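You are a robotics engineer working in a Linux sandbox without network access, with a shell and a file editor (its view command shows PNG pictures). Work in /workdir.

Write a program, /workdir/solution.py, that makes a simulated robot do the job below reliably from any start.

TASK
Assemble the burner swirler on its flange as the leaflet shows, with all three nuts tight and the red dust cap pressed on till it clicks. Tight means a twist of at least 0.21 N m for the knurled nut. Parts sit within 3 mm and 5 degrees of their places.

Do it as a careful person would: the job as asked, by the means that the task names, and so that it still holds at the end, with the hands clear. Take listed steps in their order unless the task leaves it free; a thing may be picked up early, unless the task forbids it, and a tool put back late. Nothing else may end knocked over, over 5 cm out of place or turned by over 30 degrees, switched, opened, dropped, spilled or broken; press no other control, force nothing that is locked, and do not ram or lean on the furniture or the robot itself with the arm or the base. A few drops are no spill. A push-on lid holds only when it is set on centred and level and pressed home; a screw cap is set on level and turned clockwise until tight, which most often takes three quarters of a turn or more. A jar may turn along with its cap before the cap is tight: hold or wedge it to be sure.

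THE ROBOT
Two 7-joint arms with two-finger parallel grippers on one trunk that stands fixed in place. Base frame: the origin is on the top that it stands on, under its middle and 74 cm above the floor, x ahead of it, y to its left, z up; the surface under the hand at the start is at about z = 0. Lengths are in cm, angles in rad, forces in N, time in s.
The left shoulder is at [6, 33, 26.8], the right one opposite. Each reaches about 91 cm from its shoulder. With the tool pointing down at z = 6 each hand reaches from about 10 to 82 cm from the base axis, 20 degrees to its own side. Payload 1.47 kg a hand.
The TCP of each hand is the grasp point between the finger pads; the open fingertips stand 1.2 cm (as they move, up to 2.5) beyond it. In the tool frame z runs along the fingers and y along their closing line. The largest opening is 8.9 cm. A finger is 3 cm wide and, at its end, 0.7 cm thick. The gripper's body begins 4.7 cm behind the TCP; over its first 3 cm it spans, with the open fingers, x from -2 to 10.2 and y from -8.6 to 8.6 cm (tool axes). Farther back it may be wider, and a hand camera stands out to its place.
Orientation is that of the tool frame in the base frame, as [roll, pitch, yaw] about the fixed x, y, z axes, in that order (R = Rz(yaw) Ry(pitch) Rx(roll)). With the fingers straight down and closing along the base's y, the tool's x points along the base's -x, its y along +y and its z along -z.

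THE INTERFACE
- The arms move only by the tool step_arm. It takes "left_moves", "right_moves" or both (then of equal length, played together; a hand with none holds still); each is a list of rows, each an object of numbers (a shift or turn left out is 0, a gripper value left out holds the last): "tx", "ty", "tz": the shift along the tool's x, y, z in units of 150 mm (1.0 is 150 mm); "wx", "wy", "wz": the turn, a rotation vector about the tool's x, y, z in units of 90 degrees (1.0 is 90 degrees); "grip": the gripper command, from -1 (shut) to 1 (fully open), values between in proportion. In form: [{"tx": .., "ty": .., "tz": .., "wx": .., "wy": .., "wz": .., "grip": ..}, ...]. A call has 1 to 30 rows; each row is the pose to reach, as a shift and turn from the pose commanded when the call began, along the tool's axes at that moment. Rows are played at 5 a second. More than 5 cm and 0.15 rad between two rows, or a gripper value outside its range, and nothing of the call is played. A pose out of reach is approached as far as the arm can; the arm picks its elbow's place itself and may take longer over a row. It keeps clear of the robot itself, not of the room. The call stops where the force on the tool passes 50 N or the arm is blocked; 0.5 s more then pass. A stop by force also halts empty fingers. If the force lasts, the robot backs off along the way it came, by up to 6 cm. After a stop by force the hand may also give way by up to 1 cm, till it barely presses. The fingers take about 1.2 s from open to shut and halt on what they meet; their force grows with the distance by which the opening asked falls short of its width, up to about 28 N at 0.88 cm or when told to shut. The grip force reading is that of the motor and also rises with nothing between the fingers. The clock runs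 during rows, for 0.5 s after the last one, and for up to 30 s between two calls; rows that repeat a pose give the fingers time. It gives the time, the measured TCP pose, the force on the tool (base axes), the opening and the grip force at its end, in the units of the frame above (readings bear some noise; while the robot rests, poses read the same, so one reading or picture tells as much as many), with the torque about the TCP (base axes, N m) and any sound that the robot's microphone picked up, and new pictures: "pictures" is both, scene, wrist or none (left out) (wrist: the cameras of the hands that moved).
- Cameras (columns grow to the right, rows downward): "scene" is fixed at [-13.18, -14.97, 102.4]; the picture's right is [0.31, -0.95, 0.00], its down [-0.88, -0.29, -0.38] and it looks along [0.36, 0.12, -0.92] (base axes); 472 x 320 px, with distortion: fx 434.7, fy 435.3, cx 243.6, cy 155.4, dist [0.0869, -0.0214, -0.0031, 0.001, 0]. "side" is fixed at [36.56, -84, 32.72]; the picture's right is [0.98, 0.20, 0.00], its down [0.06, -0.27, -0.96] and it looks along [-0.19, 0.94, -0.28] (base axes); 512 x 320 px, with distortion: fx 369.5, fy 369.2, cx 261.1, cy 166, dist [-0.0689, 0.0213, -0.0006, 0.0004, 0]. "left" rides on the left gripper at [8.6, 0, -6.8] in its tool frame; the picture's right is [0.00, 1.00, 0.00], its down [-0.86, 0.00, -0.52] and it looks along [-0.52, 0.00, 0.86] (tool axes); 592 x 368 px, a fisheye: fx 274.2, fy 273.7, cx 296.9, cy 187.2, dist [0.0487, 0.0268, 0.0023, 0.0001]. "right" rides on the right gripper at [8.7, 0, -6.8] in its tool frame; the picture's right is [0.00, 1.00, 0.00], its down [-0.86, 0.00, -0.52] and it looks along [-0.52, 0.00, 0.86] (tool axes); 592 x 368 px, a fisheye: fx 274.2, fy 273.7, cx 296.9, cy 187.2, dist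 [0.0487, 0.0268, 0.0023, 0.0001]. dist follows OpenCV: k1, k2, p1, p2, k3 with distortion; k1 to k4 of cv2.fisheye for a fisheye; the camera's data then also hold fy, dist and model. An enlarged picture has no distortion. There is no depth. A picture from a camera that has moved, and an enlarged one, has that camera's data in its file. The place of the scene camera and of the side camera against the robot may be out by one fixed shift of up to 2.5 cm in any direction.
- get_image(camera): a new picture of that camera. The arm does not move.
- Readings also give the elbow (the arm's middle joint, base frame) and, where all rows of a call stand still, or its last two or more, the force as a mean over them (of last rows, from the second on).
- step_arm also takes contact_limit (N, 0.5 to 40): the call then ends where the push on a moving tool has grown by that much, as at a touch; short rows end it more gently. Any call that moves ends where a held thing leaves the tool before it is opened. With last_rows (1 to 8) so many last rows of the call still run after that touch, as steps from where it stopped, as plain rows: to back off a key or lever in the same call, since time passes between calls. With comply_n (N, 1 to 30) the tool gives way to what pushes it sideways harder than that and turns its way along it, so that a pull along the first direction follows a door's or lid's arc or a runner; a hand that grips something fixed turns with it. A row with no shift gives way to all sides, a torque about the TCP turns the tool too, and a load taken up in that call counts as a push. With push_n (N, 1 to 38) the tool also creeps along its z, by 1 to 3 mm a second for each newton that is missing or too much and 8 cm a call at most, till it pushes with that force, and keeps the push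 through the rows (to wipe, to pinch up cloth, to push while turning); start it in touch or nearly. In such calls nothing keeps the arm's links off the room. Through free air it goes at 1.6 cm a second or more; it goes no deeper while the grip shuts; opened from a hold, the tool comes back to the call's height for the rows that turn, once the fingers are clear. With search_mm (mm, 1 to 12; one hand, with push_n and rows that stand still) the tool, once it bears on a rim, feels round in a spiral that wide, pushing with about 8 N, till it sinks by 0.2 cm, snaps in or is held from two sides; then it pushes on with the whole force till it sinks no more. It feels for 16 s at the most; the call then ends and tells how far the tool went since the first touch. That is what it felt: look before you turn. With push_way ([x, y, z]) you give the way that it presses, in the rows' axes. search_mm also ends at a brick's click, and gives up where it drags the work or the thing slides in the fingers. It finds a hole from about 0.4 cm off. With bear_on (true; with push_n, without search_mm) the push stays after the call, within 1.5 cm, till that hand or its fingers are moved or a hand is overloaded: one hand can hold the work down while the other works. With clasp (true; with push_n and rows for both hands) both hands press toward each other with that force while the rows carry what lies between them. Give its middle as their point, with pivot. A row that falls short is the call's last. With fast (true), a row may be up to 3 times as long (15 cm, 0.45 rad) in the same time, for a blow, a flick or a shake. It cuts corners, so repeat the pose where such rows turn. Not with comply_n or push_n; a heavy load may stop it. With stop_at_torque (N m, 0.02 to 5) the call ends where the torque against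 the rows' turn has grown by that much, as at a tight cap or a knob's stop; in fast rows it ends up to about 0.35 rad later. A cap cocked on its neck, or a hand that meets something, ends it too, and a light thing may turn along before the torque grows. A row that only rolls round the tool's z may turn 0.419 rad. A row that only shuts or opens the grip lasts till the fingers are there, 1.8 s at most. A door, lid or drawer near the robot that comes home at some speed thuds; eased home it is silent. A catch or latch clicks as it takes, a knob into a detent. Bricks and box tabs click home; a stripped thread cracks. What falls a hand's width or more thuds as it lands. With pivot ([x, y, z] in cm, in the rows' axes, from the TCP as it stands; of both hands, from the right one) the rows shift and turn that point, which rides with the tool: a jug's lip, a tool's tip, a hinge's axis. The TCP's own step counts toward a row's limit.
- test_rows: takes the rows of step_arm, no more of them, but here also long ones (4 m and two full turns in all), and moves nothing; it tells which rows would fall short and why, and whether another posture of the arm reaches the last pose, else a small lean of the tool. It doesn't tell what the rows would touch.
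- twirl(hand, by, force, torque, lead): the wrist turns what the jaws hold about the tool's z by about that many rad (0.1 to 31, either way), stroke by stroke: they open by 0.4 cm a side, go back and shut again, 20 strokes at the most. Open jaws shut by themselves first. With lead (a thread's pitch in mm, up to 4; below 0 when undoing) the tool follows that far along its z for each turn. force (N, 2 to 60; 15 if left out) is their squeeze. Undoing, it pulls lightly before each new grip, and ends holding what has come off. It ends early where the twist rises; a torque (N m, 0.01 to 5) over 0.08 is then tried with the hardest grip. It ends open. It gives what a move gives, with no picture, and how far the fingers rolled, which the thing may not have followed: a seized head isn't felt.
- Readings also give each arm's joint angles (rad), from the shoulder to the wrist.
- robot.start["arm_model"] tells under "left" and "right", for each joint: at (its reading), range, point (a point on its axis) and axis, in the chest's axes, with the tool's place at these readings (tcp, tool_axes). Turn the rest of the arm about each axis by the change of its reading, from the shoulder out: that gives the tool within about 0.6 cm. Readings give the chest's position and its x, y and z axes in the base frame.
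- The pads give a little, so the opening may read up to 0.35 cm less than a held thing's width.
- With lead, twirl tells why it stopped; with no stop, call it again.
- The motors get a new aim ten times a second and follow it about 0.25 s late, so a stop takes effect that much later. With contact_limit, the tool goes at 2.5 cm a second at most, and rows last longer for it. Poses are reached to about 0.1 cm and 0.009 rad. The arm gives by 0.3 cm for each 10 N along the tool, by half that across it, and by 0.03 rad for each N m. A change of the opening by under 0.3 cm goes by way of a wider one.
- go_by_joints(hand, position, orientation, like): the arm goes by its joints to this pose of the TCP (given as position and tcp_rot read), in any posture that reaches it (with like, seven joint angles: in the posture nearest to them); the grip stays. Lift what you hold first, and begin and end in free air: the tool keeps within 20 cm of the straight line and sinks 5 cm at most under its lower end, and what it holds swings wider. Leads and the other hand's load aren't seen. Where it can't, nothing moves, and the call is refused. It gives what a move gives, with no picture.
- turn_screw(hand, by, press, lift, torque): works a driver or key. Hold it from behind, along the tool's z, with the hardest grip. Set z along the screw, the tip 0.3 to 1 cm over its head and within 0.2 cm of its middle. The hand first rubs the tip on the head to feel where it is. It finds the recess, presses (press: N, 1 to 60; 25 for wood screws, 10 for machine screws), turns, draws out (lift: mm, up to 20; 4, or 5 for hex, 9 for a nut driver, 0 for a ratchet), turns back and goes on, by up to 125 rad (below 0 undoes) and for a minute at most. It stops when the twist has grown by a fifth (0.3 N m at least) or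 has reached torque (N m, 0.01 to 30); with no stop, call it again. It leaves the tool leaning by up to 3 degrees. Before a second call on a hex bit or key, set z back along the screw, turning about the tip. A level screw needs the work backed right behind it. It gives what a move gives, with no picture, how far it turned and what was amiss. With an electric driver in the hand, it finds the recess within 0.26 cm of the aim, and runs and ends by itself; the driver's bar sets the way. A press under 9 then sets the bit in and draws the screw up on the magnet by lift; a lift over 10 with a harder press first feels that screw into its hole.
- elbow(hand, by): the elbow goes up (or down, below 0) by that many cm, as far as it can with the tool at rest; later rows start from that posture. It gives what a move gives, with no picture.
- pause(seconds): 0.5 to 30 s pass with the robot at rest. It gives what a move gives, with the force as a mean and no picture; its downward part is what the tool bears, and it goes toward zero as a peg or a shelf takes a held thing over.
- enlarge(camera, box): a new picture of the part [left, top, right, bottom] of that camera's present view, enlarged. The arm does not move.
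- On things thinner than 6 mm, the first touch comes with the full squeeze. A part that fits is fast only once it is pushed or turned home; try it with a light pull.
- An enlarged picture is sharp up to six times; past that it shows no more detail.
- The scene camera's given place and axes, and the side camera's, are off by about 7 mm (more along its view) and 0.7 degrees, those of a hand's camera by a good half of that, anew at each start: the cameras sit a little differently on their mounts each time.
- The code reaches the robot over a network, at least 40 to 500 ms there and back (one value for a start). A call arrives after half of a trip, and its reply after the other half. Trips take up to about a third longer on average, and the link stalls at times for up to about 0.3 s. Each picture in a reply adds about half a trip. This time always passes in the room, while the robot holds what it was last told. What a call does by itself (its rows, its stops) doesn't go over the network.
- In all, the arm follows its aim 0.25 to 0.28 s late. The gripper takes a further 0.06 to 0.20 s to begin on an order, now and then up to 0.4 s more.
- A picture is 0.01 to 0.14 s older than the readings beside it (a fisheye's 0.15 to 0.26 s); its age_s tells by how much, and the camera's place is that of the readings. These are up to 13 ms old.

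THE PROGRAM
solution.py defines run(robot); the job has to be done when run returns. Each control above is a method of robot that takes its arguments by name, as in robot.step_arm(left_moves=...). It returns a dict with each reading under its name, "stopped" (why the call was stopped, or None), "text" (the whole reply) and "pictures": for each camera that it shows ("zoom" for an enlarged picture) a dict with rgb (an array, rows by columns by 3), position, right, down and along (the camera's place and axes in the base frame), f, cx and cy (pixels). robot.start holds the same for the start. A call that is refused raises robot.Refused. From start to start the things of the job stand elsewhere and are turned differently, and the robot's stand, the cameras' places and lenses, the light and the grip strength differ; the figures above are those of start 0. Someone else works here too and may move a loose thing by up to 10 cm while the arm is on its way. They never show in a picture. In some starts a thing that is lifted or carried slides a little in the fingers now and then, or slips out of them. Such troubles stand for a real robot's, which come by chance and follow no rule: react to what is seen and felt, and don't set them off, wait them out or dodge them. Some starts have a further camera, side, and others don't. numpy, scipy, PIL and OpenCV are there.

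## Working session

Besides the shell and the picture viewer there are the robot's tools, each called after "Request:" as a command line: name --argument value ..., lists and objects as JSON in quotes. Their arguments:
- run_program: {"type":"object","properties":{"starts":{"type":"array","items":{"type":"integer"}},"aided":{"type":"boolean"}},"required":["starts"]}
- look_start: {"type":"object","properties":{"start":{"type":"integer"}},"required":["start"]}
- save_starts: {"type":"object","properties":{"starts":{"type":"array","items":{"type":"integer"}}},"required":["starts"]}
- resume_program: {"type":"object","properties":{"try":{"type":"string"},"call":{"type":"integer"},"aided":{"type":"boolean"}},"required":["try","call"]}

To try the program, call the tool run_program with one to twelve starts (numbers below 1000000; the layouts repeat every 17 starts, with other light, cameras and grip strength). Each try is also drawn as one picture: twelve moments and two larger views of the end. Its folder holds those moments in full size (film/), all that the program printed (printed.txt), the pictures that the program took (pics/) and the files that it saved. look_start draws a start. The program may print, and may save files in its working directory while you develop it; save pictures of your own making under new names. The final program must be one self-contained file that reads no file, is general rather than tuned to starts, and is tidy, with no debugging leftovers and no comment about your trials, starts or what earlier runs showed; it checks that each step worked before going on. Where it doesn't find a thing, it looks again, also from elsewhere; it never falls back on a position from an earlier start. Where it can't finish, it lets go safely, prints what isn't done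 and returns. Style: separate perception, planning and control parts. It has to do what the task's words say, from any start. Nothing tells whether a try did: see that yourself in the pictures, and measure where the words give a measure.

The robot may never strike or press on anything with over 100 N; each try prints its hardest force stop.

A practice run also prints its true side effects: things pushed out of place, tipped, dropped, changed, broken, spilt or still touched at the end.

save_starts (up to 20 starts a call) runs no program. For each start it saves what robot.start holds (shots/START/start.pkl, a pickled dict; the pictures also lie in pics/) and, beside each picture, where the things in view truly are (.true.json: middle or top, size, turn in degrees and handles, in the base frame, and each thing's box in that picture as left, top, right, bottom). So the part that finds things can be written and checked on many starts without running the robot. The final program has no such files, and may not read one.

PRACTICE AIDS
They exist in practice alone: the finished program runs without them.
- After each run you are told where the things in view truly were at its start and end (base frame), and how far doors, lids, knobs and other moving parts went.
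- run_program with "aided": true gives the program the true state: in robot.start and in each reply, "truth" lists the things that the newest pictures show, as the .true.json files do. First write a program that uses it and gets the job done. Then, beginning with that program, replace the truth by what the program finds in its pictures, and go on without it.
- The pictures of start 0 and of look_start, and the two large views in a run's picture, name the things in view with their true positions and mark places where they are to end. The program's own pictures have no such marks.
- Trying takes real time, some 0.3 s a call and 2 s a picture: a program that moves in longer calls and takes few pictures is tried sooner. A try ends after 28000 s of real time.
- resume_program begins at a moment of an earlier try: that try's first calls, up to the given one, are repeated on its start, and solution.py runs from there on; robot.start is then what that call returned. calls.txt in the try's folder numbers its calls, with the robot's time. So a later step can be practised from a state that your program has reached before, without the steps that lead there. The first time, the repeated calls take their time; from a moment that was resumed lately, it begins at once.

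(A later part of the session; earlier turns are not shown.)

```bash
cd /workdir && wc -l src/*.py dev/*.py && cat src/00_head.py src/10_models.py
```

```text
  101 src/00_head.py
  304 src/10_models.py
  196 src/20_perception.py
  183 src/25_survey.py
  178 src/30_planning.py
  148 src/40_control.py
   84 src/50_survey_moves.py
   77 dev/base.py
    4 dev/build.py
   43 dev/exp.py
   18 dev/f_cal.py
   32 dev/f_survey.py
  102 dev/geo.py
   25 dev/kin.py
   62 dev/lib.py
   12 dev/sheet.py
 1569 total
"""Assembles the burner swirler on its flange.

Lengths are in cm, angles in rad, poses are 4x4 matrices in the base frame.
The parts of the file: geometry, models, perception, planning, control, the job.
"""
from dataclasses import dataclass, field

import cv2
import numpy as np
from scipy import ndimage
from scipy.sparse.csgraph import dijkstra
from scipy.spatial.transform import Rotation

HANDS = ("left", "right")
PI = np.pi
UP = np.array([0.0, 0.0, 1.0])


class Failed(Exception):
    """A step did not work; the message says what was seen or felt."""


# ======================================================================
# Geometry
# ======================================================================

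def wrap(angle):
    return (angle + PI) % (2 * PI) - PI


def unit(v):
    return v / (np.linalg.norm(v, axis=-1, keepdims=True) + 1e-12)


def about(axis, angle):
    """Rotation matrices about axis 0, 1 or 2, for one angle or an array of them."""
    angle = np.asarray(angle, float)
    i, j = (axis + 1) % 3, (axis + 2) % 3
    R = np.zeros(angle.shape + (3, 3))
    R[..., axis, axis] = 1
    R[..., i, i] = R[..., j, j] = np.cos(angle)
    R[..., j, i] = np.sin(angle)
    R[..., i, j] = -np.sin(angle)
    return R


def pose(position=(0, 0, 0), rotation=None):
    T = np.eye(4)
    T[:3, 3] = position
    if rotation is not None:
        T[:3, :3] = rotation
    return T


def standing(x, y, z=0.0, yaw=0.0):
    return pose((x, y, z), about(2, yaw))


def twist(v):
    """The pose for a shift v[:3] and a rotation vector v[3:]."""
    return pose(v[:3], cv2.Rodrigues(np.array(v[3:6], float))[0])


def inverse(T):
    return pose(-T[:3, :3].T @ T[:3, 3], T[:3, :3].T)


def apply(T, points):
    return np.asarray(points, float) @ T[:3, :3].T + T[:3, 3]


def moved(T, shift):
    return pose(T[:3, 3] + shift, T[:3, :3])


def raised(T, height):
    return moved(T, height * UP)


def yaw_of(T):
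    return np.arctan2(T[1, 0], T[0, 0])


def lean_of(T):
    """The angle between a pose's z axis and the vertical."""
    return np.arccos(np.clip(T[2, 2], -1, 1))


def apart(A, B):
    """The level distance between two poses."""
    return np.linalg.norm(A[:2, 3] - B[:2, 3])


def polar(radius, angle, z=0.0):
    angle = np.asarray(angle, float)
    return np.stack([radius * np.cos(angle), radius * np.sin(angle), z + 0 * angle], -1)


def pointing_down(heading, tilt=0.0):
    """Tool axes with the camera's side toward heading; a tilt above 0 lifts that side."""
    return about(2, heading) @ np.diag([1.0, -1.0, -1.0]) @ about(1, tilt)


# ======================================================================
# Models: the parts as the leaflet shows them, and the robot's body
# ======================================================================

@dataclass
class Shape:
    """Points on a thing's edges with their directions, and the solids that fill it."""
    points: np.ndarray = field(default_factory=lambda: np.zeros((0, 3)))
    tangents: np.ndarray = field(default_factory=lambda: np.zeros((0, 3)))
    drums: list = field(default_factory=list)    # (pose of the middle, radius, half height)
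    blocks: list = field(default_factory=list)   # (pose of the middle, half sizes)

    def __add__(self, other):
        return Shape(np.vstack([self.points, other.points]), np.vstack([self.tangents, other.tangents]),
                     self.drums + other.drums, self.blocks + other.blocks)

    def at(self, T):
        return Shape(apply(T, self.points), self.tangents @ T[:3, :3].T,
                     [(T @ M, r, h) for M, r, h in self.drums], [(T @ M, s) for M, s in self.blocks])

    def distance(self, points):
        """How far each point is from the solids; below 0 inside."""
        best = np.full(points.shape[:-1], 99.0)
        gaps = [np.abs(apply(inverse(M), points)) - half for M, half in self.blocks]
        for M, radius, half in self.drums:
            p = apply(inverse(M), points)
            gaps.append(np.stack([np.hypot(p[..., 0], p[..., 1]) - radius, np.abs(p[..., 2]) - half], -1))
        for gap in gaps:
            best = np.minimum(best, np.linalg.norm(np.maximum(gap, 0), axis=-1) + np.minimum(gap.max(-1), 0))
        return best

    def hides(self, points, eye, skin=0.02):
        """Whether a solid lies between each point and the eye."""
        hidden = np.zeros(len(points), bool)
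        solids = [(M, half - skin, 0) for M, half in self.blocks]
        solids += [(M, np.array([r, r, h]) - skin, r - skin) for M, r, h in self.drums]
        for M, half, radius in solids:
            p = apply(inverse(M), points)
            ray = apply(inverse(M), eye) - p + 1e-9
            a, b = (-half - p) / ray, (half - p) / ray
            enter, leave = np.minimum(a, b).max(1), np.maximum(a, b).min(1)
            if radius:
                square = (ray[:, :2] ** 2).sum(1)
                middle = -(p[:, :2] * ray[:, :2]).sum(1) / square
                chord = np.sqrt(np.maximum(middle ** 2 - ((p[:, :2] ** 2).sum(1) - radius ** 2) / square, 0))
                enter, leave = np.maximum(enter, middle - chord), np.minimum(leave, middle + chord)
            hidden |= (leave > enter) & (leave > 0) & (enter < 1)
        return hidden


def circle(radius, z, count=40):
    angles = np.arange(count) * 2 * PI / count
    return Shape(polar(radius, angles, z), polar(1, angles + PI / 2))


def line(a, b, spacing=0.3):
    a, b = np.array(a, float), np.array(b, float)
    count = max(3, int(np.linalg.norm(b - a) / spacing))
    return Shape(a + (b - a) * (np.arange(count)[:, None] + 0.5) / count, np.tile(unit(b - a), (count, 1)))


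def oblong(length, width, z, spacing=0.3):
    corners = [(sx * length / 2, sy * width / 2, z) for sx, sy in ((1, 1), (-1, 1), (-1, -1), (1, -1))]
    return sum((line(corners[i - 1], corners[i], spacing) for i in range(4)), Shape())


def drum(radius, bottom, top):
    return Shape(drums=[(standing(0, 0, (bottom + top) / 2), radius, (top - bottom) / 2)])


def block(length, width, bottom, top):
    return Shape(blocks=[(standing(0, 0, (bottom + top) / 2), np.array([length, width, top - bottom]) / 2)])


def board(foot, ridge, height, width):
    """A thin board that leans from x = foot on the table to x = ridge."""
    T = pose((foot, 0, 0), about(1, np.arctan2(ridge - foot, height)))
    return block(0.4, width, 0, np.hypot(ridge - foot, height)).at(T)


def copies(shape, places):
    return sum((shape.at(T) for T in places), Shape())


@dataclass(eq=False)
class Kind:
    name: str
    shape: Shape
    radius: float           # of its outline on the table
    height: float
    width: float = 0.0      # between the pads
    tips: float = 0.0       # the fingertips' height over its foot when it is held
    play: float = 1.6       # how much wider than that the fingers open round it
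    period: float = 0.0     # the turn that leaves it looking the same; 0 if it is round
    oblong: tuple = None    # the sides of its outline on the table, unless that is round
    hole: float = 0.0       # the radius within which the table shows through it
    colour: str = None      # tells the small parts apart

    def footprint(self, points):
        """How far points of the table are from where it stands; below 0 under it."""
        if self.oblong:
            return (np.abs(points[..., :2]) - np.array(self.oblong) / 2).max(-1)
        radius = np.linalg.norm(points[..., :2], axis=-1)
        return np.where(radius < self.hole, 0.1, radius - self.radius)


def around(radius, first, count, z, turn=0.0):
    angles = np.radians(first) + np.arange(count) * 2 * PI / count
    return [standing(*polar(radius, a, z), a + np.radians(turn)) for a in angles]


SLOTS = around(5.2, 20, 9, 1.0, turn=40)
STUDS = around(8.0, 90, 3, 0.0)
POCKETS = [standing(x, 3.6 * (i - (n - 1) / 2), 1.2) for x, n in ((2.7, 5), (-2.7, 4)) for i in range(n)]

STUD = circle(0.3, 7.0, 24) + circle(0.7, 5.0, 24) + drum(0.4, 5.0, 6.85) + drum(0.7, 1.0, 5.0)
FLANGE = Kind("flange", circle(9.33, 0.97, 120) + drum(9.3, 0, 0.97) + circle(0.65, 2.0, 24) + drum(0.65, 1, 2.0)
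              + copies(STUD, STUDS) + copies(oblong(3.85, 1.15, 0.6, 0.5), SLOTS),
              radius=9.4, height=7.0, period=2 * PI / 3)
RACK = Kind("vane holder", oblong(11, 17.5, 1.2, 0.6) + block(11, 17.5, 0, 1.2) + copies(block(3.8, 1.1, 0, 0.8), POCKETS),
            radius=10.3, height=5.2, period=2 * PI, oblong=(11, 17.5))
VANE = Kind("vane", oblong(3.2, 0.5, 4.0, 0.2) + oblong(3.2, 0.5, 0, 0.2) + block(3.2, 0.5, 0, 4.0)
            + copies(line((0, 0, 0.2), (0, 0, 3.8)), [standing(x, y) for x in (-1.6, 1.6) for y in (-0.25, 0.25)]),
            radius=1.6, height=4.0, width=0.5, tips=2.0, play=1.0, period=PI)
CONE = Kind("hub cone", circle(1.7, 0) + circle(1.7, 1.65) + circle(1.3, 3.12) + circle(0.85, 3.12)
            + drum(1.7, 0, 1.65) + drum(1.45, 1.65, 2.5) + drum(1.3, 2.5, 3.12),
            radius=1.7, height=3.2, width=3.4, tips=0.6, play=1.0, colour="grey")
NOZZLE = Kind("nozzle", circle(0.65, 0, 24) + circle(1.0, 1.2) + circle(1.0, 2.35) + circle(0.3, 3.2, 16)
              + circle(0.13, 3.2, 12) + drum(0.65, 0, 1.2) + drum(1.0, 1.2, 2.35) + drum(0.5, 2.35, 2.9),
              radius=1.0, height=3.2, width=2.0, tips=1.4, play=1.2, colour="brass")
LUG = circle(1.3, 0.6, 24) + circle(0.48, 0.6, 20) + drum(1.3, 0, 0.6)
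COVER = Kind("cover", circle(7.1, 0.4, 90) + drum(7.1, 0, 0.4) + circle(2.17, 3.95) + circle(1.8, 3.95)
             + drum(2.17, 0.4, 3.95) + copies(LUG, STUDS),
             radius=7.1, height=3.95, width=4.34, tips=1.2, period=2 * PI / 3, hole=2.2)
NUT = Kind("nut", circle(1.36, 0.55) + circle(1.36, 1.6) + circle(0.46, 1.6, 24)
           + drum(0.85, 0, 0.55) + drum(1.36, 0.55, 1.6),
           radius=1.36, height=1.6, width=2.72, tips=0.45, colour="black")
RING = Kind("copper ring", circle(2.78, 0, 48) + circle(2.78, 0.9, 48) + circle(2.3, 0.9, 48) + drum(2.78, 0, 0.9),
            radius=2.78, height=0.9, width=5.56, tips=0.2, hole=2.2, colour="copper")
CAP = Kind("dust cap", circle(2.58, 0, 48) + circle(2.56, 1.52, 48) + drum(2.56, 0, 1.52),
           radius=2.58, height=1.62, width=5.16, tips=0.3, colour="red")
LEAFLET = Kind("leaflet", board(-9.65, 4.5, 26.5, 42) + board(9.65, 4.5, 26.5, 42),
               radius=23.2, height=26.5, oblong=(19.3, 42))
ARM_FOOT = Kind("arm's foot", drum(6.0, 0, 32), radius=6.3, height=32)
POLE_FOOT = Kind("pole's foot", drum(5.0, 0, 13), radius=5.0, height=13)

# The leaflet's steps: each part with the places of its foot in the flange's frame.
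STEPS = [(VANE, SLOTS), (CONE, [standing(0, 0, 1.0)]), (NOZZLE, [standing(0, 0, 3.0)]),
         (COVER, [standing(0, 0, 5.0)]), (NUT, [raised(T, 5.6) for T in STUDS]),
         (RING, [standing(0, 0, 5.4)]), (CAP, [standing(0, 0, 7.8)])]
# What stands on the table at the start, and how many of each.
KIT = [(FLANGE, 1), (COVER, 1), (RACK, 1), (CAP, 1), (RING, 1), (NOZZLE, 1), (CONE, 1), (NUT, 3)]


@dataclass(eq=False)
class Thing:
    """Something in the room, and the parts (kind, place in its frame) that it carries."""
    kind: Kind
    T: np.ndarray
    carries: list = field(default_factory=list)

    def shape(self):
        return sum((kind.shape.at(place) for kind, place in self.carries), self.kind.shape)

    def solid(self):
        return self.shape().at(self.T)


@dataclass
class Room:
    """The table, what stands in the way on it and round it, and the things of the job."""
    table: np.ndarray = None          # the pose of a corner of its top
    size: np.ndarray = None
    fixtures: Shape = field(default_factory=Shape)
    clutter: np.ndarray = None        # the distance to whatever else is on the table, on a 1 cm grid
    things: list = field(default_factory=list)

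    CLUTTER_HEIGHT = 14.0

    def distance(self, points):
        """How far each point is from all that is not part of the job, less what that may be off by."""
        best = self.fixtures.distance(points)
        if self.clutter is not None:
            p = np.moveaxis(apply(inverse(self.table), points), -1, 0)
            gap = ndimage.map_coordinates(self.clutter, p[:2], order=1, mode="nearest")
            best = np.minimum(best, np.hypot(gap, np.maximum(p[2] - self.CLUTTER_HEIGHT, 0)))
        return best - 0.8

    def of_kind(self, kind):
        return [thing for thing in self.things if thing.kind is kind]


def fingertips(opening):
    """How far the fingertips stand beyond the TCP."""
    return np.sqrt(5.5 ** 2 - (0.49 * opening - 0.8145) ** 2) - 3.004


def finger_shape(opening):
    """The fingers as the hand's camera sees them, in the tool's frame."""
    tip, side = fingertips(opening), opening / 2
    finger = (block(3.2, 0.8, tip - 4.1, tip + 0.05).at(standing(0, side + 0.35))
              + block(1.8, 0.8, tip - 4.1, tip - 0.7).at(standing(0, side + 1.1))
              + block(3.6, 4.0, -9, tip - 4.0).at(standing(0, side + 1.2)))
    return finger + finger.at(standing(0, 0, 0, PI)) + block(4.4, 10, -14, -4.7)


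def hand_balls(opening):
    """Balls (x, y, z, radius) in the tool's frame that cover the hand and its camera."""
    tip, side = fingertips(opening), opening / 2
    finger = [(x, side + 0.35, tip - back, 0.42) for x in (-1.2, 0, 1.2) for back in (0.42, 2, 3.6)]
    finger += [(0, side + 0.75, tip - 1.5, 0.8), (0, side + 0.75, tip - 3, 0.8), (0, side + 1.2, tip - 5.3, 1.8),
               (0, 0.4 * opening + 3.2, -6, 2.0), (0, 0.2 * opening + 3.3, -8, 2.2), (0, 2.4, -7.2, 2.7),
               (-4.2, 1, -9, 2.1), (-4.2, 1, -11.5, 2.1), (0, 3.8, -16, 1.9)]
    return np.vstack([finger, np.array(finger) * [1, -1, 1, 1],
                      [(0, 0, -11, 4.6), (9.2, 0, -7.8, 2.4), (5.8, 0, -10, 1.5)]])


def pole_balls():
    """Balls that cover the camera pole between the arms."""
    mast = [(-0.29 * (z - 12), 0, z, 2.3) for z in np.arange(14, 84, 3.0)]
    foot = [(*polar(2.5, a)[:2], z, 2.7) for a in np.arange(8) * PI / 4 for z in (2, 6)]
    return np.array(mast + foot + [(x, 0, 11, 3.2 if x < -5 else 2.6) for x in np.arange(-8.5, 8, 2.6)])


class Arm:
    """Kinematics of one arm, and the balls that cover its links."""

    UPPER = np.array([5.25, 0, 29.3])
    FORE = np.array([7.75, 0, -34.25])
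    WRIST = np.array([7.6, 0, -24.68])
    FLIP = np.diag([1.0, -1.0, -1.0])
    # link, middle in the right arm's link frame (the left arm mirrors it), radius
    BALLS = [
        (2, (0, 0, 0), 5.6), (2, (0, 6.8, 0), 5.2), (2, (0, 7.0, 6), 4.6), (2, (0, 4.0, 11), 5.2),
        (2, (0, 0, 14.5), 5.0), (3, (0, 0, 20), 4.9), (3, (2.5, 0, 25), 5.2), (3, (5.25, 0, 29.3), 5.3),
        (3, (5.25, -4, 29.3), 5.0),
        (4, (0, -6.3, 0), 4.8), (4, (4.0, -6.0, -5), 4.6), (4, (7.75, -3.5, -10), 4.8), (4, (7.75, 0, -14), 4.6),
        (5, (0, 0, 16), 4.3), (5, (0, -3.5, 11.5), 4.0), (5, (0, -6.5, 6), 3.6), (5, (0, -5.5, 0), 4.4),
        (6, (0, 0, 0), 5.2), (6, (4, 0, 0), 4.8), (6, (7.6, 0, 0.5), 4.6), (6, (7.6, 0, -4), 4.4),
        (6, (7.6, 0, -8), 4.4), (6, (7.6, 0, -12), 4.4),
    ]

    def __init__(self, model, chest):
        self.shoulder = np.array(chest, float) + model["point"][0]
        self.signs = np.array([np.sign(model["axis"][0][2]), 1] * 4)[:7]
        self.limits = np.array(model["range"]) + [0.1, -0.1]
        self.links = np.array([ball[0] for ball in self.BALLS])
        self.radii = np.array([ball[2] for ball in self.BALLS])
        column = [(0, 0, z, 5.2) for z in (5, 9, 13, 17, 21)] + [(-7.5, 0, 3, 2.8)]
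        column += [(*polar(5.3, a)[:2], 0.3, 1.2) for a in np.arange(14) * PI / 7]
        self.column = np.array(column) + [*self.shoulder[:2], 0, 0]

    def frames(self, q):
        """The axes and the origin of links 2 to 7 for joint angles of shape (n, 7)."""
        q = np.atleast_2d(q) * self.signs
        R2 = about(2, q[:, 0]) @ about(1, q[:, 1])
        R3 = R2 @ about(2, q[:, 2])
        R4 = R3 @ about(1, q[:, 3] - PI)
        R5 = R4 @ about(2, -q[:, 4])
        R6 = R5 @ about(1, q[:, 5])
        shoulder = np.tile(self.shoulder, (len(q), 1))
        elbow = shoulder + R3 @ self.UPPER
        wrist = elbow + R4 @ self.FORE
        tool = R6 @ about(2, -q[:, 6]) @ self.FLIP
        return {2: (R2, shoulder), 3: (R3, shoulder), 4: (R4, elbow), 5: (R5, wrist),
                6: (R6, wrist), 7: (tool, wrist + R6 @ self.WRIST)}

    def tool(self, q):
        R, p = self.frames(q)[7]
        return pose(p[0], R[0])

    def balls(self, frames):
        return np.stack([frames[link][1] + frames[link][0] @ (np.array(middle) * [1, self.signs[0], 1])
                         for link, middle, _ in self.BALLS], 1)

    def postures(self, T, rolls):
        """Two elbow-up postures that reach T for each angle of the last joint; nan where there is none."""
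        rolls = np.asarray(rolls, float) * self.signs[6]
        R6 = T[:3, :3] @ self.FLIP @ about(2, rolls)
        reach = T[:3, 3] - R6 @ self.WRIST - self.shoulder
        a, b = np.linalg.norm(self.UPPER), np.linalg.norm(self.FORE)
        with np.errstate(invalid="ignore", divide="ignore"):
            bend = np.arccos(((reach ** 2).sum(1) - a * a - b * b) / (2 * a * b))
            knee = bend + np.arctan2(*self.UPPER[::2]) - np.arctan2(*self.FORE[::2])
            flat = self.UPPER + about(1, knee) @ self.FORE
            slope = np.arctan2(flat[:, 0], flat[:, 2])[:, None]
            e1, hinge = unit(reach), R6[:, :, 1]
            along = (hinge * e1).sum(1, keepdims=True)
            across = hinge - along * e1
            c = -along / np.tan(knee[:, None] - slope) / np.linalg.norm(across, axis=1, keepdims=True)
            side = np.cross(e1, unit(across)) * np.sqrt(1 - c * c)
            e2 = c * unit(across) - side * np.sign(side[:, 2:])
            x3 = np.sin(slope) * e1 + np.cos(slope) * e2
            z3 = np.cos(slope) * e1 - np.sin(slope) * e2
            R3 = np.stack([x3, np.cross(z3, x3), z3], -1)
            M = (R3 @ about(1, knee)).transpose(0, 2, 1) @ R6
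            outer = [knee + PI, np.arctan2(M[:, 0, 1], M[:, 1, 1]), np.arctan2(-M[:, 2, 0], M[:, 2, 2]), rolls]
            q = np.vstack([np.stack([np.arctan2(s * z3[:, 1], s * z3[:, 0]), s * np.arccos(z3[:, 2]),
                                     np.arctan2(s * R3[:, 2, 1], -s * R3[:, 2, 0])] + outer, 1)
                           for s in (1, -1)]) * self.signs
            q[~((q > self.limits[:, 0]) & (q < self.limits[:, 1])).all(1)] = np.nan
        return q
```

```bash
cd /workdir && cat src/20_perception.py
```

```text
# ======================================================================
# Perception, close up: a thing's pose from its edges
# ======================================================================

class Camera:
    """A hand's camera: its lens, and its pose in the tool's frame."""

    def __init__(self, picture, tool):
        axes = np.stack([picture["right"], picture["down"], picture["along"]], 1)
        self.mount = inverse(tool) @ pose(picture["position"], Rotation.from_matrix(axes).as_matrix())
        self.lens = Lens(picture)
        self.blue = None    # how blue the table looks to it


class Lens:
    def __init__(self, picture):
        self.focal = np.array([picture["f"], picture.get("fy", picture["f"])], float)
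        self.middle = np.array([picture["cx"], picture["cy"]], float)
        self.size = np.array(picture["rgb"].shape[1::-1])
        self.fisheye = picture["dist"] if picture.get("model") == "fisheye" else None

    def project(self, points):
        """The pixels of points in the camera's frame."""
        flat, depth = points[..., :2], points[..., 2:]
        if self.fisheye is None:
            return self.middle + self.focal * flat / np.maximum(depth, 1e-3)
        angle = np.arctan2(np.linalg.norm(flat, axis=-1, keepdims=True), depth)
        bent = angle * np.polyval([*self.fisheye[::-1], 1], angle ** 2)
        return self.middle + self.focal * unit(flat) * bent

    def shows(self, points, border=3):
        pixels = self.project(points)
        return (((pixels > border) & (pixels < self.size - 1 - border)).all(-1)
                & (points[..., 2] > 0.37 * np.linalg.norm(points, axis=-1)))


class View:
    """A picture from a hand's camera, the state of that hand, and balls that cover the robot."""

    def __init__(self, picture, camera, tool, opening, robot=None):
        self.camera, self.tool, self.opening, self.robot = camera, tool, opening, robot
        self.lens = Lens(picture)
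        self.rgb = np.asarray(picture["rgb"], np.float32)
        self.pixels_per_mrad = self.lens.focal[0] / 1000
        self.smoothed = {}

    def eye(self):
        return self.tool @ self.camera.mount

    def pixels(self, points):
        return self.lens.project(apply(inverse(self.eye()), points))

    def shows(self, points):
        return self.lens.shows(apply(inverse(self.eye()), points))

    def tones(self, blur):
        """The picture smoothed by blur pixels, on a scale that does justice to dark things."""
        if blur not in self.smoothed:
            self.smoothed[blur] = np.sqrt(cv2.GaussianBlur(self.rgb, (0, 0), blur) + 8)
        return self.smoothed[blur]

    def colours(self, points):
        return sample(self.rgb, self.pixels(points))


def sample(image, pixels):
    flat = np.clip(pixels.reshape(-1, 2), -9, 9999).astype(np.float32)
    padded = np.vstack([flat, np.zeros((-len(flat) % 1024, 2), np.float32)]).reshape(-1, 1024, 2)
    values = cv2.remap(image, padded, None, cv2.INTER_LINEAR, borderMode=cv2.BORDER_REPLICATE)
    return values.reshape(-1, *image.shape[2:])[:len(flat)].reshape(pixels.shape[:-1] + image.shape[2:])


class Outline:
    """The edges of a shape that a view shows when the shape is near the pose T."""

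    def __init__(self, view, shape, T, screens=None, focus=None):
        """screens: solids that may hide it; focus: the point in its frame round which edges count most."""
        world, eye = apply(T, shape.points), view.eye()[:3, 3]
        solids = shape.at(T) + finger_shape(view.opening).at(view.tool) + (screens or Shape())
        seen = view.shows(world)
        seen[seen] = ~solids.hides(world[seen], eye)
        self.view, self.points, self.tangents = view, shape.points[seen], shape.tangents[seen]
        self.weights = np.ones(len(self.points))
        if focus is not None:
            self.weights = 0.1 + 1 / (1 + (np.linalg.norm(self.points - focus, axis=1) / 3) ** 4)

    def project(self, to_camera):
        """Pixels and normals of the edge points, for one pose in the camera's frame or a stack of them."""
        R, p = np.swapaxes(to_camera[..., :3, :3], -1, -2), to_camera[..., None, :3, 3]
        pixels = self.view.lens.project(self.points @ R + p)
        along = unit(self.view.lens.project((self.points + 0.02 * self.tangents) @ R + p) - pixels)
        return pixels, along[..., ::-1] * [-1, 1]

    def scores(self, poses, tolerance):
        """How well the picture's edges run along the outline at each of poses, give or take tolerance cm."""
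        view = self.view
        to_camera = inverse(view.eye()) @ poses
        pixels_per_cm = view.lens.focal[0] / np.linalg.norm(to_camera[:, :3, 3].mean(0))
        blur = round(max(0.7, 0.6 * tolerance * pixels_per_cm), 1)
        dy, dx = np.gradient(view.tones(blur) * blur, axis=(0, 1))
        xx, yy, xy = (dx * dx).sum(2), (dy * dy).sum(2), (dx * dy).sum(2)
        energy = np.sqrt(xx + yy) + 1e-6
        grain = np.dstack([xx - yy, 2 * xy]) / (energy * (energy + 0.25))[..., None]
        scores = []
        for chunk in np.array_split(to_camera, 1 + len(poses) // 400):
            pixels, n = self.project(chunk)
            g = sample(grain, pixels)
            agree = g[..., 0] * (n[..., 0] ** 2 - n[..., 1] ** 2) + g[..., 1] * 2 * n[..., 0] * n[..., 1]
            scores.append(agree @ self.weights / (self.weights.sum() + 1e-9))
        return np.concatenate(scores)

    def edges(self, to_camera, reach):
        """The strongest edge within reach mrad of each point: its pixel, the normal, whether there is one."""
        pixels, normals = self.project(to_camera)
        reach = max(2.0, reach * self.view.pixels_per_mrad)
        steps = np.arange(-reach - 1, reach + 1.01, 0.5)
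        tones = sample(self.view.tones(1.0), pixels[:, None] + normals[:, None] * steps[:, None])
        slope = np.linalg.norm(tones[:, 2:] - tones[:, :-2], axis=2)
        before, here, after = slope[:, :-2], slope[:, 1:-1], slope[:, 2:]
        merit = np.sqrt(here) * (here >= before) * (here >= after) * np.exp(-0.8 * (steps[2:-2] / reach) ** 2)
        rows, best = np.arange(len(pixels)), merit.argmax(1)
        a, b, c = before[rows, best], here[rows, best], after[rows, best]
        offset = steps[2:-2][best] + 0.25 * (a - c) / np.minimum(a - 2 * b + c, -1e-6)
        return pixels + normals * offset[:, None], normals, (merit.max(1) > 0) & (b > 0.1)


def align(outlines, to_camera, spread, reaches):
    """The numbers x, each about 0 give or take its spread, that lay the outlines on their pictures' edges.

    to_camera(x, outline) is the outline's pose in its camera's frame.
    Returns x, and for each outline which of its points then lie on an edge."""
    spread = np.array(spread, float)
    x = np.zeros(len(spread))
    weights = np.concatenate([outline.weights for outline in outlines])
    for reach in reaches:
        edges = [outline.edges(to_camera(x, outline), reach) for outline in outlines]
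        found = np.concatenate([edge[2] for edge in edges])

        def misses(y):
            return np.concatenate([
                ((o.view.lens.project(apply(to_camera(y, o), o.points)) - pixels) * normals).sum(1) / o.view.pixels_per_mrad
                for o, (pixels, normals, _) in zip(outlines, edges)])

        slopes = np.stack([misses(x + d) - misses(x) for d in np.diag(spread * 1e-3)], 1) * 1e3
        for _ in range(4):
            miss = misses(x)
            trust = 0.1 * weights * found / (1 + (miss / max(1.0, reach / 4)) ** 2)
            x -= spread * np.linalg.solve(slopes.T @ (trust[:, None] * slopes) + np.eye(len(x)),
                                          slopes.T @ (trust * miss) + x / spread)
    hits = np.split(found & (np.abs(misses(x)) < 3.5), np.cumsum([len(o.points) for o in outlines])[:-1])
    return x, hits


def span(reach, step):
    count = int(np.ceil(reach / step))
    return np.arange(-count, count + 1) * step


def locate(view, shape, T, reach, turn=0.0, screens=None, focus=None):
    """The pose of an upright shape within reach cm and turn rad of T, and the share of its edges that were seen."""
    size = np.linalg.norm(shape.points[:, :2], axis=1).max()
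    turns = turn > 0
    while True:
        outline = Outline(view, shape, T, screens, focus)
        if len(outline.points) < 12:
            return T, 0.0
        if reach < 0.15:
            break
        step = min(0.3, max(0.08, reach / 6))
        poses = np.array([moved(T, (dx, dy, 0)) @ standing(0, 0, 0, yaw) for dx in span(reach, step)
                          for dy in span(reach, step) for yaw in span(turn, 1.5 * step / size)])
        T = poses[outline.scores(poses, step).argmax()]
        reach, turn = 1.2 * step, min(turn, 1.8 * step / size)

    def placed(x):
        return moved(T, (x[0], x[1], 0)) @ standing(0, 0, 0, x[2] * turns)

    to_camera = inverse(view.eye())
    x, (hits,) = align([outline], lambda x, _: to_camera @ placed(x), (0.3, 0.3, 0.05), (12, 8, 5, 4))
    return placed(x), np.average(hits, weights=outline.weights)


def calibrate(camera, views, shape, T):
    """Corrects the camera's mount from views of one shape; returns that shape's pose and the share of edges seen."""
    for reaches in ((40, 25, 16, 10), (10, 7, 5, 4, 4)):
        outlines, mount = [Outline(view, shape, T) for view in views], camera.mount

        def placed(x):
            return moved(T, (x[6], x[7], 0)) @ standing(0, 0, 0, x[8])

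        x, hits = align(outlines, lambda x, o: inverse(o.view.tool @ mount @ twist(x[:6])) @ placed(x),
                        [0.5] * 3 + [0.01] * 3 + [1, 1, 0.05], reaches)
        camera.mount, T = mount @ twist(x[:6]), placed(x)
    return T, np.concatenate(hits).mean()
```

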